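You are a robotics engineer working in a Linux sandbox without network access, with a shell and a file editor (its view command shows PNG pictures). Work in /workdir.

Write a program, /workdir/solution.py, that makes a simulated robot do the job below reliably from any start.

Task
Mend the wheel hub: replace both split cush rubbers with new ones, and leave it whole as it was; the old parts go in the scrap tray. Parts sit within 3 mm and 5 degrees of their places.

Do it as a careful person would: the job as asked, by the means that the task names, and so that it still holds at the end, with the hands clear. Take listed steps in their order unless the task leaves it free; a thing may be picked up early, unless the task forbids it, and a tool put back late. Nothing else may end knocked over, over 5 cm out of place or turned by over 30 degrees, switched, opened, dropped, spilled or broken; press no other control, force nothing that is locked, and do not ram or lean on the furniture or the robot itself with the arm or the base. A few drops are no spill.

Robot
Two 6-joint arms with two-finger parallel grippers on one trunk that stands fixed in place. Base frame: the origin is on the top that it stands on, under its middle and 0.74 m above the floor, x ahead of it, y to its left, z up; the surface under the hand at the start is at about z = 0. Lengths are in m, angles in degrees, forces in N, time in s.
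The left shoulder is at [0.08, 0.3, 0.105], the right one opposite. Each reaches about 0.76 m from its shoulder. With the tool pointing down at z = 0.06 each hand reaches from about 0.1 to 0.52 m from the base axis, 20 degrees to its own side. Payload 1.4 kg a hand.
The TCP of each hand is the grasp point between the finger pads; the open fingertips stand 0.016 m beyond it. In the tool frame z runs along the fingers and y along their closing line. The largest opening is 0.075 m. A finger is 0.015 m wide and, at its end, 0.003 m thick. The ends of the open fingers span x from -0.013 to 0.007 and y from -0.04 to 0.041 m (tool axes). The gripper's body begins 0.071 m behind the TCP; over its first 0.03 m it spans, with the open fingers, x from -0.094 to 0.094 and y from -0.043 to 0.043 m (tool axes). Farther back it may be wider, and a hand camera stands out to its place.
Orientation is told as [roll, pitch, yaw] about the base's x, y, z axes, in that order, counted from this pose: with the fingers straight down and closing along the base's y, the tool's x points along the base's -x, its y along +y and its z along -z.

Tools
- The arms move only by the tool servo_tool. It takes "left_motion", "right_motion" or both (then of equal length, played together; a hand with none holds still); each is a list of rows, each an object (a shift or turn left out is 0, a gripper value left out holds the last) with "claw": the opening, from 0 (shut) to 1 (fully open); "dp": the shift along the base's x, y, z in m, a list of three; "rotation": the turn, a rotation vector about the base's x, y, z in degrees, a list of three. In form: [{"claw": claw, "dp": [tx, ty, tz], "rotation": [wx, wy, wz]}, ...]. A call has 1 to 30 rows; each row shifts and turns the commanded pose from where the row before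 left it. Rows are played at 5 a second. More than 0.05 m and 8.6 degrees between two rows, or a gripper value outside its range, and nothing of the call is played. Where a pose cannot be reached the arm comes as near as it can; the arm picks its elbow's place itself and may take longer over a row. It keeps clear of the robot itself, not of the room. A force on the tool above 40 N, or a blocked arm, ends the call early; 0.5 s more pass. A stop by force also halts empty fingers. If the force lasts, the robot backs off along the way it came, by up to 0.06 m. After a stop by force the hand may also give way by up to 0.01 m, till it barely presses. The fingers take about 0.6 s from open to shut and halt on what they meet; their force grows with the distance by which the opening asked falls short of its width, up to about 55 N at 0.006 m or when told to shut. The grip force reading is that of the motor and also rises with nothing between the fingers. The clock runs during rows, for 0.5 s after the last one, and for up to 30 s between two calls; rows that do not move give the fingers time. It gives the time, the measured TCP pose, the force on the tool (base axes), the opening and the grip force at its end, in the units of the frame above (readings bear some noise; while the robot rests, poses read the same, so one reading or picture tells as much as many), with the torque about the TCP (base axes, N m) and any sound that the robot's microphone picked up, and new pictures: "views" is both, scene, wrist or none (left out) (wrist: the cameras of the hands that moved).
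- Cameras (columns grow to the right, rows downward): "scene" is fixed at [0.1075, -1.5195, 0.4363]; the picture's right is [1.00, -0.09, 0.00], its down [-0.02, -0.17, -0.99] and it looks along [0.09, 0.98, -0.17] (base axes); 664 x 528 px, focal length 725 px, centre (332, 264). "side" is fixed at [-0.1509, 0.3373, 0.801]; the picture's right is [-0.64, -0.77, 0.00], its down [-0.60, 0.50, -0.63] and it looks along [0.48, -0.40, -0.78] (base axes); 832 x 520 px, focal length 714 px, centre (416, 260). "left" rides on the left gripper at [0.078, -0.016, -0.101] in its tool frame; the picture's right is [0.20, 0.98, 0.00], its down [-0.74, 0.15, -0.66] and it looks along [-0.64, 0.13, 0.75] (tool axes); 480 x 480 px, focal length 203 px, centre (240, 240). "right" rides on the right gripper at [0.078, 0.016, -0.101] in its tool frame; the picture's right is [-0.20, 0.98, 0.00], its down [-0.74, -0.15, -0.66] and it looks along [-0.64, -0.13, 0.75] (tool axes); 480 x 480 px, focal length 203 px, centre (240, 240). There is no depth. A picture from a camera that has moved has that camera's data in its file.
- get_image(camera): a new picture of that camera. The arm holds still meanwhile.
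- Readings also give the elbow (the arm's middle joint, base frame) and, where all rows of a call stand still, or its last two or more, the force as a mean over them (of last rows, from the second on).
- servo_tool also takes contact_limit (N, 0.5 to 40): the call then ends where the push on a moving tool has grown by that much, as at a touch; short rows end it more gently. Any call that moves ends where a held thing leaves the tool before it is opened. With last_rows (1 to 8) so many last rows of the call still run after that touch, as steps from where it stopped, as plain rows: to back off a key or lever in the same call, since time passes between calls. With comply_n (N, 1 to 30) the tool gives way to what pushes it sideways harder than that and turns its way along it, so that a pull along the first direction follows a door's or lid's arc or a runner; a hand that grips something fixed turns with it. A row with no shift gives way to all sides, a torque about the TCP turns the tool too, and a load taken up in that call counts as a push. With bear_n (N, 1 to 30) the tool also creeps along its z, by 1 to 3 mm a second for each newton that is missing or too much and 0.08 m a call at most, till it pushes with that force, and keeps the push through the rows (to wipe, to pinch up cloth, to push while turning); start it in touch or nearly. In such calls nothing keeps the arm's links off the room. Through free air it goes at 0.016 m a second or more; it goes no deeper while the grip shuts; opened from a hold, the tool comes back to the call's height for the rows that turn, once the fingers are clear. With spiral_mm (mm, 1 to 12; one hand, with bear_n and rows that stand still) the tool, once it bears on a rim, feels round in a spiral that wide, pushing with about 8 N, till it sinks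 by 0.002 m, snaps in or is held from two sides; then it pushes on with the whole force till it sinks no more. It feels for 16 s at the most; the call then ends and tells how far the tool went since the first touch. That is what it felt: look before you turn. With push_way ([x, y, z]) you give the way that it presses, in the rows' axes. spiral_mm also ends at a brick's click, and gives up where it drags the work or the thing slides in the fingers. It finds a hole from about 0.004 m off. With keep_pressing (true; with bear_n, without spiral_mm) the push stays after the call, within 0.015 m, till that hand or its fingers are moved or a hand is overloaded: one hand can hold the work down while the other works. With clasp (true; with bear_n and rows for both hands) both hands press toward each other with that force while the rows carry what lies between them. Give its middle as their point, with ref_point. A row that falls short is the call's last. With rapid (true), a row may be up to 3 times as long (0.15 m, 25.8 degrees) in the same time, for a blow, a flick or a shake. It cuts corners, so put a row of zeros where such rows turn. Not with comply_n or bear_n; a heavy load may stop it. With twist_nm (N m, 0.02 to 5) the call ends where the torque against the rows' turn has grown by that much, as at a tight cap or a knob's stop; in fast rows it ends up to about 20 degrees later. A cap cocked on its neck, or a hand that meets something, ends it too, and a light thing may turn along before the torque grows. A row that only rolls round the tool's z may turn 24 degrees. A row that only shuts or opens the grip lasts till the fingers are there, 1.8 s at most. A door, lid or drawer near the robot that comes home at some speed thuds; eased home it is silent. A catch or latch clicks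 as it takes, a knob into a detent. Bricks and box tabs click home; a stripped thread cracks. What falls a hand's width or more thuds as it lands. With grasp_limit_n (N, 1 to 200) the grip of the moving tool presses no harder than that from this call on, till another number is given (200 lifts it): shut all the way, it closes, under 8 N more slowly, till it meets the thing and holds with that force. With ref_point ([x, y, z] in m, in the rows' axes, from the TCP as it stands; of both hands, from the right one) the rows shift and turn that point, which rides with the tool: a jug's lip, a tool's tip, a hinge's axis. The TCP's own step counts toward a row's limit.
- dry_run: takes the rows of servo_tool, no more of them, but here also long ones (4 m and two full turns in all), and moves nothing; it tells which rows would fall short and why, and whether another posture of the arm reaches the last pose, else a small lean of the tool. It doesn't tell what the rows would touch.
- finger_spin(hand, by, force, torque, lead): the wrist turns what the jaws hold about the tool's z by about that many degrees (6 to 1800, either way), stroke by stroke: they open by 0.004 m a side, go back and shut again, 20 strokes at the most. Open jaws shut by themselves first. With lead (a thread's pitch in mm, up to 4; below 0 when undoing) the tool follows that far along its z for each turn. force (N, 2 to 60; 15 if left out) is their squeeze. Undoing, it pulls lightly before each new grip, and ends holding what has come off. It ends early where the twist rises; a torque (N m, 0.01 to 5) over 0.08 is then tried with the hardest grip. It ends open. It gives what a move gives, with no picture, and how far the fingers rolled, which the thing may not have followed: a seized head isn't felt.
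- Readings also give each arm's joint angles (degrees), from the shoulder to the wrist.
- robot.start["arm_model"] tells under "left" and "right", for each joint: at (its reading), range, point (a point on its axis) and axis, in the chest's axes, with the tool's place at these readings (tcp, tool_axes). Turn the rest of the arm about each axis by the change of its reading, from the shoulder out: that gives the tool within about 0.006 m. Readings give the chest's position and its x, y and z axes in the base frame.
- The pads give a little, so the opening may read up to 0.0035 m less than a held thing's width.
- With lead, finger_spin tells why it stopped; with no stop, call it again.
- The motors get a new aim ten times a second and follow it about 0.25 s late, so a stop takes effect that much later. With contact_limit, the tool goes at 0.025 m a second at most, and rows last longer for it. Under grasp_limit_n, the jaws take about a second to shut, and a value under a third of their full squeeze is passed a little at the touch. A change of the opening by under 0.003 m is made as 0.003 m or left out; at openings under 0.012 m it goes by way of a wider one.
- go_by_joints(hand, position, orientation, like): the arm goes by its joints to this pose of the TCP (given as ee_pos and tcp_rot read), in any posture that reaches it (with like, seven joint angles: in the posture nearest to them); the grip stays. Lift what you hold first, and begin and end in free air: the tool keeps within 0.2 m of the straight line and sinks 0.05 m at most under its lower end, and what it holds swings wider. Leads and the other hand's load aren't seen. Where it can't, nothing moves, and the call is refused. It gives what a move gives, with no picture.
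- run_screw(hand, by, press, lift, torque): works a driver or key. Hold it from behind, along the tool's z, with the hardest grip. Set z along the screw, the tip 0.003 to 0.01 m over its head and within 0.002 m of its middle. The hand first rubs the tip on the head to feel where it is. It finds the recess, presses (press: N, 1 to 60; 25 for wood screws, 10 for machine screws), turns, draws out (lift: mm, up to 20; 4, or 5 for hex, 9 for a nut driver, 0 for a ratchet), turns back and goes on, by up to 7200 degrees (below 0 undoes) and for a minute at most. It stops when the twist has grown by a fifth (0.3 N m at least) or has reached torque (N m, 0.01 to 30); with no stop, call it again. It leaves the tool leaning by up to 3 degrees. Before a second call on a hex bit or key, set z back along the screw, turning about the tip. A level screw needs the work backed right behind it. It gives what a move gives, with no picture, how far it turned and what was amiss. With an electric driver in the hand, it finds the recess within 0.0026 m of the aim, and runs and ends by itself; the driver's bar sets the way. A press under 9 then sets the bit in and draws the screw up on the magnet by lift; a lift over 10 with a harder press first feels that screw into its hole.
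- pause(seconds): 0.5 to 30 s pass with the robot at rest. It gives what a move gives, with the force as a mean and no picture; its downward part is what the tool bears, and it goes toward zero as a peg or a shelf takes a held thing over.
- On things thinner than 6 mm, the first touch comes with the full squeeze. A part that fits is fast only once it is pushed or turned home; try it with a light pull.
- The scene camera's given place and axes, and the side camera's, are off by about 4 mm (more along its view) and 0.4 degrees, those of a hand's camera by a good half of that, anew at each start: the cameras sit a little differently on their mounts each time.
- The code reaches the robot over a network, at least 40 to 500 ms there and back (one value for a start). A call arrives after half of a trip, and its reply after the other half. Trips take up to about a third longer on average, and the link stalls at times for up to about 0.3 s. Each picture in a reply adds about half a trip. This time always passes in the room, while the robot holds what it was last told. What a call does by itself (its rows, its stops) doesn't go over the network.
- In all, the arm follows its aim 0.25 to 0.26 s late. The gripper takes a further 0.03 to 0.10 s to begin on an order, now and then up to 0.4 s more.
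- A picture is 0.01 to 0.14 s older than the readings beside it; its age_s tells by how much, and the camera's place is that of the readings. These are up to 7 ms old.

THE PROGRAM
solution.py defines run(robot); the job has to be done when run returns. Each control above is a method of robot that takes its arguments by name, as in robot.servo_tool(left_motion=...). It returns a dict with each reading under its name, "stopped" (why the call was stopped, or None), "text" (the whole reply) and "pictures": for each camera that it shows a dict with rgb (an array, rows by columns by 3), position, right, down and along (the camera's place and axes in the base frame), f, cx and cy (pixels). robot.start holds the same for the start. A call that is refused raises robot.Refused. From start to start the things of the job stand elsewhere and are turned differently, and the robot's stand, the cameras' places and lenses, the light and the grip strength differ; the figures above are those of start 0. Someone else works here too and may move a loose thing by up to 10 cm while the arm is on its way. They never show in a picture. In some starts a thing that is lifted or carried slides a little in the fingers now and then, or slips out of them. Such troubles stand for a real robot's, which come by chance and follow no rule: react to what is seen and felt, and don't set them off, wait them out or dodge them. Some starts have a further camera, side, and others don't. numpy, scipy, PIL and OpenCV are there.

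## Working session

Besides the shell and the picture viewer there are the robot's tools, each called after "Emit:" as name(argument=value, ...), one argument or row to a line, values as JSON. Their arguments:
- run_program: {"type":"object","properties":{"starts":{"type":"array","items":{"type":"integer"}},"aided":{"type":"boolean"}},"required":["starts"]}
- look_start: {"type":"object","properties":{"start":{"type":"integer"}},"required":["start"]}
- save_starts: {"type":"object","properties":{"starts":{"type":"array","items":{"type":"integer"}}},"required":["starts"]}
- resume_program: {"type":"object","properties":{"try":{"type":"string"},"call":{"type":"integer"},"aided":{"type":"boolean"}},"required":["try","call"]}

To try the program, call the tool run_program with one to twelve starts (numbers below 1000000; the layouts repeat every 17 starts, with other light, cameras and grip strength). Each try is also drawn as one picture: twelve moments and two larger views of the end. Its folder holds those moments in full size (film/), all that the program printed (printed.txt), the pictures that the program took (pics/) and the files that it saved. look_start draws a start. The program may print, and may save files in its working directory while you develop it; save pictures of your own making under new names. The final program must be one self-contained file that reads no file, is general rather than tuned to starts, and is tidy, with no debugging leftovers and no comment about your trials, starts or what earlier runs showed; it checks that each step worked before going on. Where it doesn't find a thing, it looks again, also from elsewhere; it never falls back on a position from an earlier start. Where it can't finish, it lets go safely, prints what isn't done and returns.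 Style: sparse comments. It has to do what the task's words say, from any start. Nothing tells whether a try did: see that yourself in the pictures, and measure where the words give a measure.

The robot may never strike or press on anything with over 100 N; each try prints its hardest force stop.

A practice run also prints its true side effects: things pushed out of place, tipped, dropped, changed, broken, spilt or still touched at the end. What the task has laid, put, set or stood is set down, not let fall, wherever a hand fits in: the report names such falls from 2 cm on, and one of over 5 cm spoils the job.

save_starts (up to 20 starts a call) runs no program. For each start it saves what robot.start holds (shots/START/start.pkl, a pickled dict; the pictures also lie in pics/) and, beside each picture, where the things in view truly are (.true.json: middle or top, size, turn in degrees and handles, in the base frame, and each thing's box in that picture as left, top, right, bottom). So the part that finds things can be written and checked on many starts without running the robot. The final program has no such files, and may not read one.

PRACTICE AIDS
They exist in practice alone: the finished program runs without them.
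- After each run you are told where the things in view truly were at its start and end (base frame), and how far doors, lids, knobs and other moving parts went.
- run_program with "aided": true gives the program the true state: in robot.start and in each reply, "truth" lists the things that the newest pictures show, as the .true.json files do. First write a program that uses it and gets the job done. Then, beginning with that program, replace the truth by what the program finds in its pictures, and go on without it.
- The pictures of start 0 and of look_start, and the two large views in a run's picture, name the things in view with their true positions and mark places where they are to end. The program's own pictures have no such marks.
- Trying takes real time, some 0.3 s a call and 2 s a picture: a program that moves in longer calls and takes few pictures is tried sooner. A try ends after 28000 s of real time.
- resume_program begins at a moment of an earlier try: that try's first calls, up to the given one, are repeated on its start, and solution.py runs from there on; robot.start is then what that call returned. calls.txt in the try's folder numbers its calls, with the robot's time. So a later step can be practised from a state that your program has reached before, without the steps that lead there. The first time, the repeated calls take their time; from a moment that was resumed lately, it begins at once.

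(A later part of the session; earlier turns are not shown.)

```bash
cd /workdir && cat src/1_geometry.py src/2_vision.py
```

```text
"""Replace the split cush rubbers of a wheel hub, guided by the hand cameras."""
import contextlib
import itertools

import cv2
import numpy as np
from scipy.optimize import least_squares
from scipy.spatial.distance import cdist
from scipy.spatial.transform import Rotation

X, Y, Z = np.eye(3)
DEG = np.pi / 180
inv = np.linalg.inv
norm = np.linalg.norm

# Part sizes. Hub and carrier share one frame when assembled, with its origin on the bench.
FACE_Z, RIM_R, FLANGE_R, FLANGE_Z, FOOT_Z, FLANGE_T = 0.0626, 0.066, 0.076, 0.0446, 0.0084, 0.004
POCKET_R, SEAT_Z, PROUD_Z = 0.0163, 0.048, 0.076
RUBBER_R, RUBBER_H, BEVEL = 0.01475, 0.028, 0.0009
PIN_Z, PLATE_Z, PLATE_T, BOLT_Z, BOSS_Z, SPACER_Z = 0.056, 0.09, 0.0055, 0.0963, 0.108, 0.126
TIP_R, ROOT_R, RECESS_R, BOSS_R, SPACER_R, BOLT_R = 0.0839, 0.0765, 0.036, 0.024, 0.013, 0.0069
TEETH, FIFTH = 40, 72 * DEG
TRAY_HALF, TRAY_FLOOR, TRAY_H = np.array([0.075, 0.055]), 0.004, 0.03
LEAFLET_HALF, LEAFLET_H, LEAFLET_RUN, LEAFLET_DEPTH = 0.21, 0.265, 0.15, 0.193


class Retry(Exception):
    """A step did not work; look again and try anew."""


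class Dropped(Retry):
    """What an arm held has left its fingers."""


class Unseen(Retry):
    """A picture does not show what it should."""


class Stuck(Exception):
    """The job cannot be finished."""


def turn(vector):
    return Rotation.from_rotvec(vector).as_matrix()


def spin(axis, angle):
    return turn(np.multiply.outer(angle, axis).reshape(-1, 3)).reshape(np.shape(angle) + (3, 3))


def rotvec(R):
    return Rotation.from_matrix(R).as_rotvec()


def swing(a, b):
    """The rotation vector that turns the axis a onto the nearer end of the axis b."""
    b = b if a @ b >= 0 else -b
    return unit(np.cross(a, b)) * np.arccos(min(1.0, a @ b))


def pose(p=(0, 0, 0), R=np.eye(3)):
    T = np.zeros(np.broadcast_shapes(np.shape(p)[:-1], np.shape(R)[:-2]) + (4, 4))
    T[..., :3, :3], T[..., :3, 3], T[..., 3, 3] = R, p, 1
    return T


def apply(T, P):
    P = np.asarray(P, float)
    if P.ndim == 1:
        return T[..., :3, :3] @ P + T[..., :3, 3]
    return P @ np.swapaxes(T[..., :3, :3], -1, -2) + T[..., None, :3, 3]


def raised(T, height):
    return pose(Z * height) @ T


def yaw_of(T):
    return np.arctan2(T[1, 0] - T[0, 1], T[0, 0] + T[1, 1])


def tilt_of(T):
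    return np.arccos(np.clip(T[2, 2], -1, 1))


def upright(xy, z=0.0, yaw=0.0):
    return pose((xy[0], xy[1], z), spin(Z, yaw))


def wrap(angle, period=2 * np.pi):
    return (angle + period / 2) % period - period / 2


def unit(v):
    return v / np.maximum(norm(v, axis=-1, keepdims=True), 1e-12)


def polar(r, angle, z):
    return np.stack(np.broadcast_arrays(r * np.cos(angle), r * np.sin(angle), z), -1).astype(float)


def ring(r, z, n, phase=0.0):
    return polar(r, phase + np.arange(n) * 2 * np.pi / n, z)


def lattice(*axes):
    return np.stack(np.meshgrid(*axes, indexing="ij"), -1).reshape(-1, len(axes)).astype(float)


def ramp(value, low, high):
    return np.clip((value - low) / (high - low), 0, 1)


POCKETS, MIDDLE = ring(0.046, 0, 5), Z * RUBBER_H / 2


BENCH_TINT = -0.35, -0.11  # Log of red and of blue over green; the bench serves as white balance.


def greenness(red, blue):
    return ramp(red, -0.14, -0.26) * ramp(red + blue, -0.13, -0.28) * ramp(blue, 0.2, 0.1)


class View:
    """A picture with its camera pose and maps of colour classes (+1 yes, -1 no, 0 hidden)."""

    def __init__(self, picture):
        self.picture = picture  # dbg
        self.arm = None
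        self.image = cv2.GaussianBlur(np.asarray(picture["rgb"], np.float32), (0, 0), 0.6)
        U, _, V = np.linalg.svd(np.array([picture["right"], picture["down"], picture["along"]]).T)
        self.T = pose(picture["position"], U @ V)
        self.f = float(picture["f"])
        self.centre = np.array([picture["cx"], picture["cy"]]) - 0.5
        self.open = np.ones(self.image.shape[:2], np.float32)
        r, g, b = cv2.split(cv2.GaussianBlur(self.image, (0, 0), 0.8) + 4)
        red, blue, level = np.log(r / g), np.log(b / g), np.median(g)
        bench = greenness(red, blue) > 0.8
        if bench.sum() > 500:
            level = np.median(g[bench])
            red += np.clip(BENCH_TINT[0] - np.median(red[bench]), -0.12, 0.12)
            blue += np.clip(BENCH_TINT[1] - np.median(blue[bench]), -0.08, 0.08)
        dark = ramp(g / level, 0.85, 0.6) * ramp(red - blue, 0.35, 0.2)
        green = greenness(red, blue) * ramp(g / level, 0.3, 0.5)
        scarlet = ramp(red, 0.4, 0.65) * ramp(blue, -0.55, -0.4)
        warm = ramp(red - blue, 0.08, 0.25) * ramp(red, -0.08, 0.02) * (1 - scarlet)
        black = dark * (1 - green)
        self.classes = {"bench": green, "red": scarlet, "warm": warm, "black": black,
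                        "tan": warm * ramp(blue, -0.65, -0.45),
                        "grey": (1 - green) * (1 - warm) * (1 - scarlet) * (1 - black)}

    @property
    def eye(self):
        return self.T[:3, 3]

    def project(self, P):
        q = (P - self.eye) @ self.T[:3, :3]
        return self.centre + self.f * q[..., :2] / np.maximum(q[..., 2:], 1e-4)

    @staticmethod
    def sample(image, uv):
        grid = np.clip(uv, -1e4, 1e4).astype(np.float32).reshape(-1, uv.shape[-2], 2)
        return cv2.remap(image, grid, None, cv2.INTER_LINEAR).reshape(uv.shape[:-1] + image.shape[2:])

    def shows(self, name, P):
        return self.sample((2 * self.classes[name] - 1) * self.open, self.project(P))

    def colours(self, P):
        uv = self.project(P)
        return self.sample(self.image, uv)[self.sample(self.open, uv) > 0.99] + 4

    def share(self, P):
        """How much of these points is in sight."""
        return (self.sample(self.open, self.project(P)) > 0.99).mean()

    def cover(self, P):
        """Mark the outline round these points as hidden."""
        outline = cv2.convexHull(np.clip(self.project(P), -5e3, 5e3).round().astype(np.int32))
        cv2.fillConvexPoly(self.open, outline, 0)


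def search(views, T, terms, spread, pivot=(0, 0, 0), first=600):
    """Random search round T for the pose at which the marked points show the expected colours."""
    random = np.random.default_rng(0)
    spread = np.array(spread, float)
    for level in range(9):
        step = random.uniform(-1, 1, (300 if level else first, 6)) * spread * 0.55 ** level
        step[0] = 0
        centre = apply(T, pivot)
        poses = pose(centre + step[:, :3], turn(step[:, 3:])) @ pose(-centre) @ T
        score = sum(weight * view.shows(name, apply(poses, P)).mean(1)
                    for name, P, weight in terms for view in views)
        T = poses[score.argmax()]
    return T, score.max() / sum(abs(weight) for _, _, weight in terms)


def best_yaw(view, T, terms):
    poses = T @ pose(R=spin(Z, np.arange(-36, 36) * DEG))
    return poses[sum(weight * view.shows(name, apply(poses, P)).mean(1) for name, P, weight in terms).argmax()]


def on_pockets(r, z, n):
    return (POCKETS[:, None] + ring(r, z, n)).reshape(-1, 3)


def frame_of(half, z, n=6):
    side = np.linspace(-1, 1, n)
    flat = np.vstack([lattice(side, [-1, 1]), lattice([-1, 1], side)]) * half
    return np.column_stack([flat, np.full(len(flat), z)])


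CARRIER_DISC = [("warm", np.vstack([ring(r, PLATE_Z, 24, r * 99) for r in (0.057, 0.066, 0.074)]), 1.0),
                ("warm", np.vstack([ring(r, PLATE_Z - 0.003, 24, r * 99) for r in (0.089, 0.096)]), -0.8),
                ("warm", np.vstack([ring(r, PLATE_Z, 12) for r in (0.015, 0.031)]), -0.6)]
CARRIER_BOLTS = [("warm", on_pockets(0.004, BOLT_Z - 0.002, 5), -0.5),
                 ("warm", np.vstack([ring(0.046, PLATE_Z, 5, a * DEG) for a in (16, 36, 56)]), 0.3)]
HUB_DISC = [("bench", np.vstack([ring(0.062, FACE_Z, 24), ring(0.072, FLANGE_Z, 24), ring(0.072, FOOT_Z, 24)]), -1.0),
            ("bench", np.vstack([ring(0.084, z, 24, z * 99) for z in (FOOT_Z, FLANGE_Z)]), 0.6),
            ("grey", np.vstack([ring(0.02, FACE_Z, 12), ring(0.008, FACE_Z, 6)]), 0.8)]
HUB_RUBBERS = [("grey", on_pockets(0.0105, PROUD_Z - 0.003, 8), -1.0),
               ("grey", np.vstack([ring(r, FACE_Z + 0.003, 5, FIFTH / 2) for r in (0.035, 0.046, 0.057)]), 0.6)]
TRAY_DISC = [("red", np.vstack([ring(0.015, 0.015, 8), ring(0.04, 0.015, 16)]), 1.0), ("red", ring(0.11, 0.015, 24), -0.5)]
TRAY_SHAPE = [("red", np.vstack([frame_of(TRAY_HALF * 0.5, TRAY_FLOOR), frame_of(TRAY_HALF - 0.007, 0.026)]), 1.0),
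              ("red", np.vstack([frame_of(TRAY_HALF + 0.008, z) for z in (0, TRAY_H)]), -1.0)]
SLOPE = np.array([[1, 0, LEAFLET_H / LEAFLET_RUN], Y, Z])
LEAFLET_SHAPE = [("bench", lattice([0.004, 0.012, 0.03, 0.06], np.linspace(-0.2, 0.2, 21), [0]) @ SLOPE, -1.0),
                 ("bench", lattice([-0.006, -0.015], np.linspace(-0.2, 0.2, 21), [0]), 0.8),
                 ("bench", lattice([0.005, 0.02], [-0.24, -0.222, 0.222, 0.24], [0]) @ SLOPE, 0.25)]

# Edge models are rows of point, tangent, colour step from outside to inside (0: any), and visibility.
WARMER, DARKER = np.array([1.0, 0, -1]), np.array([-0.5, -0.5, -0.5])
GREYER, BLACKER, REDDER = np.array([1.0, -1, 1]), np.array([0.5, -1.5, 0.5]), np.array([0.6, -0.4, -0.2])
STEP = {"good": DARKER, "split": WARMER, "empty": np.zeros(3)}
RUBBER_PROFILE = np.array([(RUBBER_R - BEVEL, RUBBER_H), (RUBBER_R, RUBBER_H - BEVEL), (RUBBER_R, BEVEL), (RUBBER_R - BEVEL, 0)])
RUBBER = np.vstack([ring(r, z, 36) for r, z in RUBBER_PROFILE])
CARRIER = np.vstack([ring(TIP_R + 0.001, z, 40) for z in (PLATE_Z, PLATE_Z - PLATE_T)] + [ring(0.015, SPACER_Z, 12)])
TRAY = np.vstack([ring(0.008, z, 16) + (*corner * (TRAY_HALF - 0.008), 0)
                  for corner in lattice([-1, 1], [-1, 1]) for z in (0, TRAY_H)])


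def edge_rows(P, tangent, colour, visible=True):
    return np.column_stack([P, np.broadcast_to(tangent, P.shape), np.broadcast_to(colour, P.shape),
                            np.broadcast_to(visible, len(P))])


def hidden(P, eye, cylinders):
    ray, out = eye - P, np.zeros(len(P), bool)
    for x, y, r, low, high in cylinders:
        near, far = np.maximum((low - P[:, 2]) / ray[:, 2], 0), np.minimum((high - P[:, 2]) / ray[:, 2], 1)
        offset = P[:, :2] - (x, y)
        t = -(offset * ray[:, :2]).sum(1) / np.maximum((ray[:, :2] ** 2).sum(1), 1e-12)
        t = np.clip(t, near, np.maximum(near, far))
        out |= (far > near + 1e-4) & (norm(offset + t[:, None] * ray[:, :2], axis=1) < r)
    return out


def seen_on(P, eye, z):
    return P + (eye - P) * ((z - P[:, 2]) / (eye[2] - P[:, 2]))[:, None]


def outline(eye, centre, profile, colour, n, cylinders=(), wanted=None):
    """The silhouette of a round thing with this (radius, height) profile, listed from the top down."""
    out, profile = ring(1, 0, n), np.array(profile)
    reach, steps = ((eye - centre) * out).sum(1)[:, None], np.diff(profile, axis=0)
    facing = (eye[2] - profile[:-1, 1]) * steps[:, 0] > (reach - profile[:-1, 0]) * steps[:, 1]
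    corner = np.cumprod(facing, 1).sum(1)
    P = centre + out * profile[corner, :1] + profile[corner, 1:] * Z
    return edge_rows(P, np.cross(Z, out), colour, (corner < (wanted or len(profile))) & ~hidden(P, eye, cylinders))


def carrier_edges(eye):
    angles = ((np.arange(TEETH)[:, None] + [-0.3, -0.1, 0.1, 0.3]) * 2 * np.pi / TEETH).ravel()
    corners = polar(np.tile([ROOT_R, TIP_R, TIP_R, ROOT_R], TEETH), angles, PLATE_Z)
    sides = np.roll(corners, -1, 0) - corners
    flank = np.arange(4 * TEETH) % 4 != 1
    P, tangent = (corners + sides / 2)[flank], unit(sides)[flank]
    out = np.cross(tangent, Z)
    P[:, 2] -= PLATE_T * (((eye - P) * out).sum(1) > 0)
    tower = [(0, 0, BOSS_R + 0.002, 0.08, BOSS_Z + 0.001), (0, 0, SPACER_R + 0.002, 0.1, SPACER_Z + 0.001)]
    visible = ~hidden(P, eye, tower)
    for z in PLATE_Z - PLATE_T * np.array([0, 0.5, 1]):
        q = seen_on(P + 0.0012 * out, eye, z)
        phase = np.abs(wrap(np.arctan2(q[:, 1], q[:, 0]) * TEETH / (2 * np.pi), 1))
        visible &= norm(q[:, :2], axis=1) > np.interp(phase, [0.1, 0.3], [TIP_R, ROOT_R])
    bolts = [(x, y, BOLT_R + 0.0015, 0.08, BOLT_Z) for x, y, _ in POCKETS]
    recess = outline(eye, 0 * Z, [(RECESS_R, PLATE_Z)], -WARMER, 40, tower + bolts)
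    recess[:, 2] -= PLATE_T * (((eye - recess[:, :3]) * recess[:, :3])[:, :2].sum(1) < 0)
    heads = [outline(eye, c, [(BOLT_R, BOLT_Z), (BOLT_R, PLATE_Z)], -WARMER, 12, tower) for c in POCKETS]
    return np.vstack([edge_rows(P, tangent, WARMER, visible), recess] + heads)


def hub_edges(eye, kinds):
    """kinds tells for each pocket what it holds: good, split, empty, or None where that is not known."""
    rubbers = [(x, y, RUBBER_R + 0.0015, 0.06, PROUD_Z + 0.001)
               for (x, y, _), kind in zip(POCKETS, kinds) if kind != "empty"]
    drum = [(0, 0, RIM_R + 0.001, 0.04, FACE_Z)]
    rows = []
    for centre, kind in zip(POCKETS, kinds):
        others = [c for c in rubbers if norm(centre[:2] - c[:2]) > 0.01]
        if kind is not None:
            mouth = outline(eye, centre, [(POCKET_R, FACE_Z)], STEP[kind], 28, others)
            mouth[:, 9] *= ring(1, 0, 28) @ (eye - centre) > 0.03
            rows.append(mouth)
        if kind in ("good", "split"):
            rows.append(outline(eye, centre, RUBBER_PROFILE + (0, SEAT_Z), STEP[kind], 28, others, 2))
    rim = outline(eye, 0 * Z, [(RIM_R, FACE_Z), (RIM_R, FLANGE_Z)], GREYER, 72, rubbers, 1)
    flange = outline(eye, 0 * Z, [(FLANGE_R, FLANGE_Z), (FLANGE_R, FLANGE_Z - FLANGE_T)], GREYER, 72, rubbers + drum)
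    for edges, z in ((rim, FLANGE_Z), (flange, FOOT_Z)):
        edges[:, 9] *= norm(seen_on(edges[:, :3], eye, z)[:, :2], axis=1) > FLANGE_R + 0.002
    foot = outline(eye, 0 * Z, [(FLANGE_R, FOOT_Z), (FLANGE_R, FOOT_Z - FLANGE_T)], GREYER, 72,
                   drum + [(0, 0, FLANGE_R + 0.001, FLANGE_Z - FLANGE_T - 0.001, FLANGE_Z + 0.001)])
    return np.vstack(rows + [rim, flange, foot])


def silhouette(eye, P, colour, n=56):
    """The outline of the convex body round these points."""
    ray = unit(P.mean(0) - eye)
    across = unit(np.cross(ray, (0.3, 0.5, 0.1)))
    flat = (P - eye) @ np.array([across, np.cross(ray, across)]).T / ((P - eye) @ ray)[:, None]
    hull = cv2.convexHull(flat.astype(np.float32), clockwise=True, returnPoints=False)[:, 0]
    hull = np.r_[hull, hull[0]]
    way = np.r_[0, np.cumsum(norm(np.diff(flat[hull], axis=0), axis=1))]
    side, share = np.divmod(np.interp((np.arange(n) + 0.5) / n * way[-1], way, np.arange(len(way))), 1)
    start, step = P[hull[side.astype(int)]], np.diff(P[hull], axis=0)[side.astype(int)]
    return edge_rows(start + share[:, None] * step, unit(step), colour)


def finger_lines(side, opening):
    """The outer and the inner outline of a finger in the tool frame."""
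    outer = np.array([(0.008, 0.0016, 0.013), (0.0079, 0.004, 0), (0.0078, 0.007, -0.015),
                      (0.0077, 0.0135, -0.03), (0.0076, 0.0198, -0.045)])
    inner = np.array([(-0.0068, 0, 0.012), (-0.0174, 0, 0), (-0.0277, 0, -0.015), (-0.038, 0, -0.03)])
    return [(line + Y * opening / 2) * (1, side, 1) for line in (outer, inner)]


def finger_edges(opening):
    along = np.linspace(0.1, 0.9, 5)
    return np.vstack([edge_rows(a + np.outer(along, b - a), unit(b - a), 0 * Z)
                      for side in (1, -1) for line in finger_lines(side, opening) for a, b in zip(line, line[1:])])


def match_edges(view, T, edges, reach):
    """For each model edge, the nearest fitting edge in the picture across it."""
    uv = view.project(apply(T, edges[:, :3]))
    tangent = unit(view.project(apply(T, edges[:, :3] + 1e-4 * edges[:, 3:6])) - uv)
    normal = np.column_stack([-tangent[:, 1], tangent[:, 0]])
    offsets = np.arange(-reach - 1, reach + 1.01, 0.5)
    grid = uv[:, None] + offsets[:, None] * normal[:, None]
    profile, clear = view.sample(view.image, grid), view.sample(view.open, grid) > 0.99
    step, colour = profile[:, :-2] - profile[:, 2:], edges[:, None, 6:9]
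    strength = np.where(colour.any(2), (step * colour).sum(2), norm(step, axis=2))
    before, here, after = strength[:, :-2], strength[:, 1:-1], strength[:, 2:]
    peak = (here >= before) & (here >= after) & clear[:, :-4] & clear[:, 4:]
    score = np.where(peak, here * np.exp(-0.5 * (offsets[2:-2] / reach) ** 2), 0)
    best = np.arange(len(score)), score.argmax(1)
    bend = np.minimum(before[best] - 2 * here[best] + after[best], -1e-6)
    offset = offsets[2:-2][best[1]] + 0.25 * np.clip((before[best] - after[best]) / bend, -1, 1)
    seen = (edges[:, 9] > 0) & clear[:, len(offsets) // 2]
    return uv + offset[:, None] * normal, normal, ramp(score[best], 3, 12) * seen, seen


def track(view, T, model, pivot, reaches=(5, 4, 3, 2, 2), doubt=(0.03, 0.1)):
    """Fit the pose of an edge model. Gives the pose and the share of its edges in view that fit."""
    start = T
    prior = 0.3 / np.repeat(doubt, 6 // len(doubt)) ** 2
    for reach in reaches:
        edges = model(apply(inv(T), view.eye))
        goal, normal, weight, seen = match_edges(view, T, edges, reach)
        for _ in range(5):
            P, centre = apply(T, edges[:, :3]), apply(T, pivot)
            q = apply(inv(view.T), P)
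            depth = np.maximum(q[:, 2:], 0.01)
            error = ((goal - view.project(P)) * normal).sum(1)
            slope = np.hstack([normal, -(normal * q[:, :2]).sum(1, keepdims=True) / depth]) * view.f / depth
            slope = slope @ view.T[:3, :3].T
            J = np.hstack([slope, np.cross(P - centre, slope)])
            trust = weight / (1 + (error / (0.35 * reach)) ** 2) ** 2
            back = np.r_[apply(start, pivot) - centre, rotvec(start[:3, :3] @ T[:3, :3].T)]
            step = np.linalg.solve(J.T @ (J * trust[:, None]) + np.diag(prior), J.T @ (trust * error) + prior * back)
            T = pose(centre + step[:3], turn(step[3:])) @ pose(-centre) @ T
    fitting = (weight > 0.2) & (np.abs(error) < 1)
    view.drawn = getattr(view, "drawn", []) + [(view.project(apply(T, edges[seen, :3])), fitting[seen])]  # dbg
    return T, fitting.sum() / max(seen.sum(), 0.15 * len(seen))
```

```bash
cd /workdir && cat src/3_find.py
```

```text
def find_carrier(view, guess, spans=(0.015, 0.05, 0.14)):
    pivot = Z * PLATE_Z
    for span in spans:
        doubt = min(span, 0.05)
        T, _ = search([view], guess, CARRIER_DISC, (span, span, doubt / 2, 3 * doubt, 3 * doubt, 0), pivot, first=2500)
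        T = best_yaw(view, T, CARRIER_BOLTS)
        T, _ = search([view], T, CARRIER_DISC + CARRIER_BOLTS, (0.003, 0.003, 0.008, 0.06, 0.06, 0.05), pivot)
        starts = [guess] + [T @ pose(R=spin(Z, twist * DEG)) for twist in (0, -3, 3)]
        fits = [track(view, start, carrier_edges, pivot) for start in starts]
        T, quality = max(fits, key=lambda fit: fit[1])
        say("      carrier", brief(T, PLATE_Z), round(quality, 2))  # dbg
        if quality > 0.65:
            track(view, T, carrier_edges, pivot, (2,))  # dbg
            view.drawn = view.drawn[-1:]  # dbg
            return nearest_turn(T, guess)
    return None


def nearest_turn(T, guess):
    """Of the five like poses of hub or carrier, the one nearest to the guess."""
    twist = yaw_of(inv(guess) @ T)
    return T @ pose(R=spin(Z, wrap(twist, FIFTH) - twist))


def pocket_kinds(view, T):
    """What each pocket holds: split rubbers are tan, good ones black with a blacker bore."""
    face = view.colours(apply(T, np.vstack([ring(r, FACE_Z, 5, FIFTH / 2) for r in (0.02, 0.03, 0.04, 0.05, 0.058)])))
    kinds = [None] * 5
    for pocket, centre in enumerate(POCKETS):
        top = view.colours(apply(T, centre + np.vstack([ring(r, PROUD_Z, 24) for r in (0.009, 0.012)])))
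        bore = view.colours(apply(T, centre + np.vstack([ring(r, PROUD_Z, 12) for r in (0.0015, 0.0035)])))
        if len(top) < 20 or len(bore) < 12 or len(face) < 8:
            continue
        grey = np.percentile(face, 65, axis=0)
        red, green, blue = np.median(top, 0) / grey
        shade = np.sqrt(green * np.percentile(bore[:, 1], 30) / grey[1])
        if red < 1.2 * blue:
            kinds[pocket] = "good" if shade < 0.32 else "empty" if shade > 0.39 else None
        elif red < 1.8 * blue:
            kinds[pocket] = "split"
    return kinds


def track_hub(view, guess, kinds):
    T, quality = track(view, guess, lambda eye: hub_edges(eye, kinds), Z * FACE_Z, (7, 5, 4, 3, 2, 2), (0.01, 0.03))
    say("      hub", brief(T, FACE_Z), round(quality, 2))  # dbg
    return T if quality > 0.75 else None


def find_hub(view, guess, spans=(0.012, 0.05, 0.14)):
    pivot = Z * FACE_Z
    for span in spans:
        T = guess
        if span > 0.02:
            T, _ = search([view], T, HUB_DISC, (span, span, 0, 0, 0, 0), pivot, first=1500)
            T = best_yaw(view, T, HUB_RUBBERS)
        T, _ = search([view], T, HUB_DISC + HUB_RUBBERS, (0.012, 0.012, 0.006, 0.03, 0.03, 0.1), pivot)
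        T, _ = track(view, T, lambda eye: hub_edges(eye, pocket_kinds(view, T)), pivot, (6, 5, 4))
        kinds = pocket_kinds(view, T)
        T = track_hub(view, T, kinds)
        if T is not None and sum(kind in ("good", "split") for kind in kinds) >= 2:
            return nearest_turn(T, guess)
    return None


BENCH_X, BENCH_Y, CELL = np.arange(-0.15, 0.62, 0.004), np.arange(-0.5, 0.75, 0.004), 0.004
BENCH = lattice(BENCH_X, BENCH_Y, [0]).reshape(len(BENCH_X), len(BENCH_Y), 3)


def bare_bench(views):
    """The cells of the bench that some picture shows bare."""
    return np.any([cv2.blur(view.shows("bench", BENCH), (3, 3)) > 0.6 for view in views], 0)


def bench_end(views):
    """How far to the left the bench goes, by the three views that show the most of it."""
    ends = [BENCH_Y[bare_bench([view]).sum(0) > 8].max(initial=0) for view in views]
    return np.median(sorted(ends)[-3:])


def spot_rubbers(views, kind, ground="bench"):
    """Places where something of a rubber's size and colour is on this ground, with scores, the surest first."""
    colour = "tan" if kind == "split" else "black"
    middle = BENCH + MIDDLE + Z * TRAY_FLOOR * (ground == "red")
    score = np.zeros(BENCH.shape[:2])
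    for view in views:
        cells = np.nonzero(cv2.blur(view.shows(colour, middle), (5, 5)) > 0.05)
        if not 0 < len(cells[0]) < 30000:
            continue
        ray = unit(middle[cells] - view.eye)
        across = unit(np.cross(ray, Z + 1e-3 * X))
        axes = np.stack([across, np.cross(ray, across), ray], 1)
        inside, around = (ring(r, 0, 16) @ axes + middle[cells][:, None] for r in (0.012, 0.025))
        score[cells] += (ramp(-view.shows(ground, inside).mean(1), 0.3, 1)
                         * ramp(view.shows(colour, inside).mean(1), -0.6, 0)
                         * ramp(view.shows(ground, around).mean(1), -0.2, 1))
    for view in views:
        score *= cv2.blur(view.shows(ground, middle), (9, 9)) < 0.9
    score = cv2.GaussianBlur(score, (3, 3), 0)
    places = []
    while score.max() > 0.2 and len(places) < 8:
        place = BENCH[np.unravel_index(score.argmax(), score.shape)]
        places.append((place[:2], score.max()))
        score[norm(BENCH - place, axis=2) < 0.033] = 0
    return places


def find_rubber(view, guess, kind, ground, span):
    """A rubber that stands or lies on this ground within span of the guess."""
    def model(eye):
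        return silhouette(eye, RUBBER, -REDDER if ground == "red" else WARMER if kind == "split" else BLACKER)

    pivot, reaches, floor = MIDDLE, (6, 4, 3, 2, 2), TRAY_FLOOR * (ground == "red")
    places = [place for place, _ in spot_rubbers([view], kind, ground) if norm(place - guess[:2]) < span]
    for place in sorted(places, key=lambda place: norm(place - guess[:2])):
        fits = [track(view, upright(place, floor), model, pivot, reaches, (0.01, 0.01, 0.003, 0.005, 0.005, 0.005))]
        if fits[0][1] < 0.9:
            for yaw in np.arange(0, 180, 20) * DEG:
                T = upright(place, floor + RUBBER_R, yaw) @ pose(R=spin(Y, np.pi / 2)) @ pose(-pivot)
                fits.append(track(view, T, model, pivot, reaches, (0.01, 0.01, 0.003, 0.005, 0.005, 0.3)))
        T, quality = max(fits, key=lambda fit: fit[1])
        say("      rubber", brief(T, 0.014), [round(float(fit[1]), 2) for fit in fits])  # dbg
        track(view, T, model, pivot, (2,), (1e-5, 1e-5))  # dbg
        view.drawn = view.drawn[-1:]  # dbg
        if quality > 0.65 and abs(apply(T, pivot)[2] - floor - RUBBER_H / 2) < 0.012:
            return T
    return None


def track_held(view, guess, shape, kind, fresh):
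    """A rubber in the fingers. A fresh grip may be off to the side; later the rubber can only slide down."""
    def model(eye):
        return silhouette(eye, shape, DARKER * (kind == "good"))

    slides, doubt = ((0,), (0.002, 0.002, 0.0008)) if fresh else ((0, 0.004, 0.008), (1e-4, 1e-4, 0.004))
    fits = [track(view, raised(guess, -slide), model, MIDDLE, (6, 4, 3, 2, 2), doubt + (0.002,) * 3) for slide in slides]
    T, quality = max(fits, key=lambda fit: fit[1])
    say("      held", round(quality, 2), ((apply(T, MIDDLE) - apply(guess, MIDDLE)) * 1000).round(1))  # dbg
    if not fresh and quality > 0.6 and abs((T - guess)[2, 3]) > 0.002:  # dbg
        say("  slid", round(quality, 2), ((apply(T, MIDDLE) - apply(guess, MIDDLE)) * 1000).round(1))  # dbg
    return T if quality > 0.6 and (fresh or (T - guess)[2, 3] < -0.0015) else guess


def seat_height(view, seat, shape=RUBBER):
    """How far a good rubber stands out of this seat."""
    def model(eye):
        edges = silhouette(eye, shape, 0 * Z, 80)
        return edges[edges[:, 2] > FACE_Z - SEAT_Z + 0.004]

    fits = [track(view, raised(seat, height), model, 0 * Z, (4, 3, 2, 2), (1e-5, 1e-5, 0.005, 1e-4, 1e-4, 1e-4))
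            for height in (0, 0.005, 0.011)]
    T, quality = max(fits, key=lambda fit: fit[1])
    track(view, T, model, 0 * Z, (2,), (1e-5, 1e-5))  # dbg
    view.drawn = view.drawn[:-4] + view.drawn[-1:]  # dbg
    say("      seat", [(round(1000 * float((fit[0] - seat)[2, 3]), 1), round(float(fit[1]), 2)) for fit in fits])  # dbg
    return (T - seat)[2, 3] if quality > 0.5 else np.inf


def spot(views, terms, height=0.0):
    """The three likeliest places over the bench for a round pattern."""
    grid = BENCH[::2, ::2].reshape(-1, 3) + Z * height
    score = sum(weight * view.shows(name, grid[:, None] + P[::2]).mean(1) for name, P, weight in terms for view in views)
    places = []
    for _ in range(3):
        places.append(pose(grid[score.argmax()]))
        score[norm(grid - places[-1][:3, 3], axis=1) < 0.08] = -np.inf
    return places


def find_tray(views, guess=None):
    def fit(view, T):
        T, quality = track(view, T, lambda eye: silhouette(eye, TRAY, REDDER, 120), 0 * Z, (16, 12, 9, 6, 4, 3, 2, 2),
                           (0.03, 0.03, 0.002, 0.005, 0.005, 0.3))
        return upright(T[:2, 3], 0, yaw_of(T)), quality * min(1, view.share(apply(T, TRAY)) / 0.5)

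    fits = [] if guess is None else [fit(view, guess) for view in views if view.arm]
    for place in spot(views, TRAY_DISC):
        if not any(quality > 0.75 for _, quality in fits):
            T, _ = search(views, place, TRAY_SHAPE, (0.05, 0.05, 0, 0, 0, np.pi / 2), first=3000)
            fits += [fit(view, start @ pose(R=spin(Z, yaw))) for view in views if view.arm
                     for start in (T, place) for yaw in np.arange(4) * np.pi / 4]
    T, quality = max(fits, key=lambda fit: fit[1], default=(None, 0))
    say("      tray", T is None or brief(T), round(quality, 2))  # dbg
    return T if quality > 0.55 else None


def find_leaflet(views, hub):
    """The leaflet that stands behind the hub."""
    fits = [search(views, upright(hub[:2, 3] + (0.17, y)), LEAFLET_SHAPE, (0.05, 0.08, 0, 0, 0, 0.2), first=1500)
            for y in (-0.12, 0, 0.12)]
    T, score = max(fits, key=lambda fit: fit[1])
    say("      leaflet", brief(T), [round(float(f[1]), 2) for f in fits])  # dbg
    return T if score > 0.4 else None
```

```bash
cd /workdir && cat src/4_kinematics.py src/5_arm.py
```

```text
JOINT_RANGE = np.array([(-148, 173), (-88, 118), (25, 175), (-88, 88), (2, 178), (-118, 118)]) * DEG
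SHOULDER, UPPER_ARM, FOREARM = np.array([0.02, 0, 0.105]), 0.264, np.array([-0.06, 0, 0.245])
WRIST_LINK, TCP_OFFSET, DOWN = 0.074, np.array([0.044, 0, 0.1663]), np.diag([-1.0, 1, -1])
OPEN, TIP = 0.075, np.array([0, 0, 0.016])

# Balls (x, y, z, radius) that fill the links.
UPPER_BALLS = np.array([(0, 0, z, 0.042) for z in np.linspace(0.06, UPPER_ARM, 5)])
FORE_BALLS = np.array([(-0.06, 0, z, 0.042) for z in np.linspace(0.04, 0.245, 5)])
WRIST_BALLS = np.array([(0, 0, 0.035, 0.04), (-0.051, 0, 0.07, 0.04)])


def hand_balls(side, opening):
    w = opening / 2
    half = np.array([(-0.002, w + 0.003, 0.009, 0.008), (-0.005, w + 0.006, -0.01, 0.012),
                     (-0.012, w + 0.01, -0.033, 0.018), (-0.02, w + 0.012, -0.058, 0.02),
                     (-0.062, w + 0.012, -0.06, 0.022), (-0.025, 0.03, -0.085, 0.023), (-0.066, 0.03, -0.085, 0.025)])
    middle = [(-0.044, 0, -0.12, 0.034), (-0.044, 0, -0.165, 0.036), (0.01, 0, -0.128, 0.014),
              (0.045, -0.01 * side, -0.118, 0.014), (0.08, -0.016 * side, -0.105, 0.02)]
    return np.vstack([half, half * (1, -1, 1, 1), middle])


class Chain:
    """The geometry of an arm whose joints lie at their readings plus offsets."""

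    def __init__(self, side, offsets=np.zeros(6), shift=np.zeros(3), tilt=(0, 0)):
        self.side, self.offsets, self.base = side, offsets, np.array([0.06, 0.3 * side, 0]) + shift
        self.stand = pose(self.base, turn([*tilt, 0]))

    def frames(self, q):
        q, side = np.moveaxis(q + self.offsets, -1, 0), self.side
        upper = self.stand @ pose(R=spin(Z, -side * q[0])) @ pose(SHOULDER, spin(Y, q[1]))
        fore = upper @ pose(Z * UPPER_ARM, spin(Y, q[2]))
        wrist = fore @ pose(FOREARM, spin(Y, q[3]))
        hand = wrist @ pose(Z * WRIST_LINK, spin(X, side * (np.pi / 2 - q[4])) @ spin(Z, -side * q[5]))
        return upper, fore, wrist, hand @ pose(TCP_OFFSET)

    def tool(self, q):
        return self.frames(q)[3]

    def joints(self, T):
        """Joint readings for a tool pose. Out of reach, the elbow's is out of its range."""
        T = inv(self.stand) @ T
        x, y, z = np.moveaxis(apply(T, -TCP_OFFSET), -1, 0)
        azimuth = np.arctan2(y, x)
        R = spin(Z, -azimuth) @ T[..., :3, :3]
        pitch = np.arctan2(R[..., 0, 2], R[..., 2, 2]) % (2 * np.pi)
        out = np.hypot(x, y) - SHOULDER[0] - WRIST_LINK * np.sin(pitch)
        up = z - SHOULDER[2] - WRIST_LINK * np.cos(pitch)
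        fore = norm(FOREARM)
        bend = np.arccos(np.clip((out ** 2 + up ** 2 - UPPER_ARM ** 2 - fore ** 2) / (2 * UPPER_ARM * fore), -1, 1))
        shoulder = np.arctan2(out, up) - np.arctan2(fore * np.sin(bend), UPPER_ARM + fore * np.cos(bend))
        elbow = bend - np.arctan2(FOREARM[0], FOREARM[2])
        return np.stack([-self.side * azimuth, shoulder, elbow, pitch - shoulder - elbow,
                         np.pi / 2 + self.side * np.arcsin(np.clip(R[..., 1, 2], -1, 1)),
                         -self.side * np.arctan2(R[..., 1, 0], R[..., 1, 1])], -1) - self.offsets

    def balls(self, q, hand):
        """Centres and radii of the balls that fill the arm, from the upper arm to the hand."""
        parts = UPPER_BALLS, FORE_BALLS, WRIST_BALLS, hand
        centres = [apply(frame, balls[:, :3]) for frame, balls in zip(self.frames(q), parts)]
        return np.concatenate(centres, -2), np.concatenate([balls[:, 3] for balls in parts])

    def perch(self, azimuth, reach, height, lean):
        """A posture in free air; the azimuth counts toward the robot's middle."""
        yaw = -self.side * azimuth * DEG
        return within_range(self.joints(stance(self.base + polar(reach, yaw, height), yaw, lean * DEG)))


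def joint_margin(q):
    return np.minimum(q - JOINT_RANGE[:, 0], JOINT_RANGE[:, 1] - q).min(-1)


def within_range(q):
    return np.clip(q, JOINT_RANGE[:, 0] + 1.5 * DEG, JOINT_RANGE[:, 1] - 1.5 * DEG)


def stance(point, yaw, lean, tool_point=(0, 0, 0)):
    """The tool pose with tool_point at point, the pads upright and the fingers leaning toward yaw."""
    return pose(point, spin(Z, yaw) @ spin(Y, -np.asarray(lean)) @ DOWN) @ pose(-np.asarray(tool_point))


def outside(*excess):
    """Signed distance from a convex body, given how far a point exceeds its bounds."""
    excess = np.array(np.broadcast_arrays(*excess))
    return norm(np.maximum(excess, 0), axis=0) + np.minimum(excess.max(0), 0)


def to_post(P, radius, top):
    return outside(norm(P[..., :2], axis=-1) - radius, P[..., 2] - top)


def to_rod(P, a, b, radius):
    share = np.clip(((P - a) * (b - a)).sum(-1, keepdims=True) / ((b - a) ** 2).sum(-1, keepdims=True), 0, 1)
    return norm(P - a - share * (b - a), axis=-1) - radius


def to_tray(P):
    x, y, z = np.moveaxis(np.abs(P), -1, 0)
    return outside(np.abs(outside(x - TRAY_HALF[0] + 0.002, y - TRAY_HALF[1] + 0.002)) - 0.003, z - TRAY_H)


def to_leaflet(P):
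    x, y, z = np.moveaxis(P, -1, 0)
    front = (z * LEAFLET_RUN - x * LEAFLET_H) / np.hypot(LEAFLET_RUN, LEAFLET_H)
    return outside(np.max([front, z - LEAFLET_H - 0.01, x - LEAFLET_DEPTH], 0), np.abs(y) - LEAFLET_HALF - 0.01)


def to_mast(P):
    return np.minimum(to_post(P, 0.055, 0.1), to_rod(P, 0.08 * Z, np.array([-0.18, 0, 0.56]), 0.025))


def gripper_outlines(opening):
    """Point sets in the tool frame whose outlines hide the gripper in its camera's picture."""
    outlines = [lattice([-0.1, -0.002], [-0.052, 0.052], [-0.11, -0.06]),
                lattice([-0.1, -0.005], [-0.045, 0.045], [-0.2, -0.1])]
    for side in (1, -1):
        root = (lattice([-0.085, 0.008], [0, 0.028], [-0.06]) + Y * opening / 2) * (1, side, 1)
        tip = (lattice([-0.004, 0.008], [0, 0.002], [0.016]) + Y * opening / 2) * (1, side, 1)
        outlines.append(np.vstack(finger_lines(side, opening) + [root, tip]))
    return outlines


class Arm:
    """One arm with its camera. read is the tool pose as the motors tell it, T the corrected one."""

    def __init__(self, robot, name):
        self.robot, self.name, self.side = robot, name, 1 if name == "left" else -1
        self.chain = self.nominal = Chain(self.side)
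        self.load = self.hold = self.grasped = None
        self.mount_errors = []
        self.note(robot.start)
        self.aim = self.home = self.first_q = self.q
        self.first_place = self.read[:3, 3]

    def note(self, reply):
        R = Rotation.from_euler("xyz", reply[f"{self.name}_tcp_rot"], degrees=True).as_matrix()
        self.read = pose(reply[f"{self.name}_ee_pos"], R @ DOWN)
        self.q = self.nominal.joints(self.read)
        self.width = float(reply[f"{self.name}_gripper_width"])
        self.force = np.array(reply[f"{self.name}_force"], float)
        self.picture = (reply.get("pictures") or {}).get(self.name)
        self.stopped = reply.get("stopped")
        record(self, reply)  # dbg

    @property
    def T(self):
        return self.chain.tool(self.q)

    def corrected(self, errors):
        """The chain with these joint offsets, this position error in the first posture and this tilt of its base."""
        drift = Chain(self.side, errors[:6], tilt=errors[9:]).tool(self.first_q)[:3, 3] - self.first_place
        return Chain(self.side, errors[:6], errors[6:9] - drift, errors[9:])

    def look(self):
        if self.picture is None:
            self.send([{"dp": [0, 0, 0]}], views="wrist")
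        view, self.picture = View(self.picture), None
        view.T = inv(self.read) @ view.T
        if self.load is None and self.width > OPEN - 0.001:
            self.find_fingers(view)
        view.T = view.mount = pose(np.median(self.mount_errors or [0 * Z], 0)) @ view.T
        for points in gripper_outlines(self.width):
            view.cover(points)
        view.open = cv2.erode(view.open, np.ones((3, 3)))
        view.arm, view.q, view.T = self, self.q, self.T @ view.mount
        keep(self, view)  # dbg
        return view

    def find_fingers(self, view):
        T, quality = track(view, np.eye(4), lambda eye: finger_edges(self.width), 0 * Z,
                           (9, 7, 5, 4, 3, 2, 2), doubt=(0.005, 1e-4))
        view.drawn = []  # dbg
        if quality > 0.6:
            self.mount_errors.append(-T[:3, 3])

    def send(self, rows, **options):
        rows = inject(self, rows, options)  # dbg
        self.note(self.robot.servo_tool(**{f"{self.name}_motion": rows}, **options))
        if self.load is None:
            return
        if self.stopped and "contact_limit" not in options:
            self.note({**self.robot.pause(seconds=1.0), "stopped": self.stopped})
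        if self.width < (0.043 if self.load.kind == "carrier" else 0.016):
            raise Dropped(f"the fingers do not hold the {self.load}")

    def play(self, start, postures, opening=None, look=False, **options):
        """Go on from the start posture through these postures, one a row."""
        poses = self.nominal.tool(np.vstack([start, postures, postures[-1]]))
        rows = [{"dp": (b - a)[:3, 3].tolist(), "rotation": (rotvec(b[:3, :3] @ a[:3, :3].T) / DEG).tolist()}
                for a, b in zip(poses, poses[1:])]
        if opening is not None:
            rows[0]["claw"] = min(1.0, opening / OPEN)
        for first in range(0, len(rows), 30):
            views = "wrist" if look and first + 30 >= len(rows) else "none"
            self.send(rows[first:first + 30], views=views, **options)
            if self.stopped:
                break
        self.aim = self.q if self.stopped else postures[-1]

    def follow(self, waypoints, **options):
        """Go by the joints from posture to posture."""
        pace, postures = 0.035 if self.load is None else 0.025, []
        for a, b in zip([self.q] + waypoints, waypoints):
            fine = self.nominal.tool(np.linspace(a, b, 9))
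            shift = norm(np.diff(fine[:, :3, 3], axis=0), axis=1).max()
            angle = norm(rotvec(fine[1:, :3, :3] @ np.swapaxes(fine[:-1, :3, :3], 1, 2)), axis=1).max()
            postures.extend(np.linspace(a, b, int(8 * max(shift / pace, angle / (6 * DEG))) + 2)[1:])
        self.play(self.q, postures, **options)

    def glide(self, *goals, pace=0.012, touching=False, **options):
        """Go straight to each tool pose. In touch, the way starts at the last aim, which the soft arm trails."""
        start, poses = self.aim if touching else self.q, []
        for a, b in zip((self.chain.tool(start),) + goals, goals):
            shift, angle = (b - a)[:3, 3], rotvec(b[:3, :3] @ a[:3, :3].T)
            rows = int(max(norm(shift) / pace, norm(angle) / (3 * DEG))) + 1
            share = np.minimum(np.arange(1, rows + (1 if b is goals[-1] else 4))[:, None] / rows, 1)
            poses.extend(pose(a[:3, 3] + share * shift, turn(share * angle) @ a[:3, :3]))
        self.play(start, within_range(self.chain.joints(np.array(poses))), **options)
        say("      glide off", ((self.T - b)[:3, 3] * 1000).round(1), (rotvec(self.T[:3, :3] @ b[:3, :3].T) / DEG).round(1))  # dbg

    def settle(self, goal, within=0.0008, **options):
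        """Go to a tool pose in free air and correct what is left over."""
        for _ in range(3):
            self.glide(goal, **options)
            if norm((self.T - goal)[:3, 3]) < within or "force" in (self.stopped or ""):
                break

    def shift(self, step, look=True):
        self.glide(pose(step) @ self.chain.tool(self.aim), pace=0.004, touching=True, look=look)

    def wriggle(self, rise, twist, rows, radius=0.0):
        """Shift the aim upright while the load twists to and fro and circles, so that it does not jam."""
        count = np.arange(1, rows + 1)
        swell = np.minimum(1, np.minimum(count, rows - count) / 2)
        here = self.chain.tool(self.aim)
        axis = (here @ self.hold)[:3, 3]
        moves = pose(axis + polar(radius * swell, count * 60 * DEG, rise * count / rows), spin(Z, twist * np.sin(count * 45 * DEG)))
        self.play(self.aim, within_range(self.chain.joints(moves @ pose(-axis) @ here)), look=True)

    def ease(self):
        """Take the push or pull off the load, so that the hand stays put when it opens."""
        self.shift(Z * (self.T - self.chain.tool(self.aim))[2, 3], look=False)
        for _ in range(4):
            if self.force[2] > 9:
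                self.shift(0.002 * Z, look=False)

    def grip(self, opening):
        self.send([{"claw": min(1.0, opening / OPEN)}, {"dp": [0, 0, 0]}], grasp_limit_n=200)


class Calibration:
    """Learns the errors of both arms' readings from sights of parts that stand upright on the bench."""

    DOUBT = np.r_[np.array([0.8, 0.4, 0.4, 4, 3, 3]) * DEG, 0.002, 0.002, 0.003, 0.6 * DEG, 0.6 * DEG]

    def __init__(self, arms):
        self.arms, self.errors, self.sights = arms, np.zeros((2, len(self.DOUBT))), []

    def count(self, arm):
        return sum(sight[0] is arm for sight in self.sights)

    def learn(self, view, T, pivot, height, unmoved=False):
        """T has its pivot at this height; all unmoved sights show one and the same pose. Gives T corrected."""
        seen = inv(view.arm.chain.tool(view.q)) @ T
        known = self.count(view.arm) > 1
        if tilt_of(T) > (4 if known else 14) * DEG or abs(apply(T, pivot)[2] - height) > (0.012 if known else 0.04):
            return T
        weight = min(1.0, 0.2 / norm(apply(T, pivot) - view.eye)) ** 1.5
        self.sights.append((view.arm, view.q, seen @ pose(pivot), height, weight, unmoved))
        self.sights = [sight for age, sight in enumerate(self.sights[::-1]) if sight[5] or age < 16][::-1]
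        arms, q, things, heights, weights, shared = (np.array(column) for column in zip(*self.sights))

        def misfit(errors):
            P = things.copy()
            for arm, own in zip(self.arms, errors.reshape(2, -1)):
                if (arms == arm).any():
                    P[arms == arm] = arm.corrected(own).tool(q[arms == arm]) @ things[arms == arm]
            level = np.column_stack([P[:, :2, 2] / (0.3 * DEG), (P[:, 2, 3] - heights) / 0.001]) * weights[:, None]
            flat = np.column_stack([P[:, :2, 3] / 0.0015, wrap(np.arctan2(P[:, 1, 0], P[:, 0, 0]) - yaw_of(T)) / (0.4 * DEG)])[shared]
            if shared.any():
                flat = (flat - np.average(flat, 0, weights[shared] ** 2)) * weights[shared, None]
            return np.r_[level.ravel(), flat.ravel(), (errors.reshape(2, -1) / self.DOUBT).ravel()]

        fit = least_squares(misfit, self.errors.ravel(), x_scale=np.tile(self.DOUBT, 2), loss="soft_l1", f_scale=2, max_nfev=12)
        self.errors = fit.x.reshape(2, -1)
        for arm, own in zip(self.arms, self.errors):
            arm.chain = arm.corrected(own)
        view.T = view.arm.chain.tool(view.q) @ view.mount
        own = self.errors[self.arms.index(view.arm)]  # dbg
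        say("      offsets", view.arm.name, (own[:6] / DEG).round(1), (own[6:9] * 1000).round(1), (own[9:] / DEG).round(1), "was", brief(T, pivot[2]), "now", brief(view.arm.chain.tool(view.q) @ seen, pivot[2]))  # dbg
        return view.arm.chain.tool(view.q) @ seen
```

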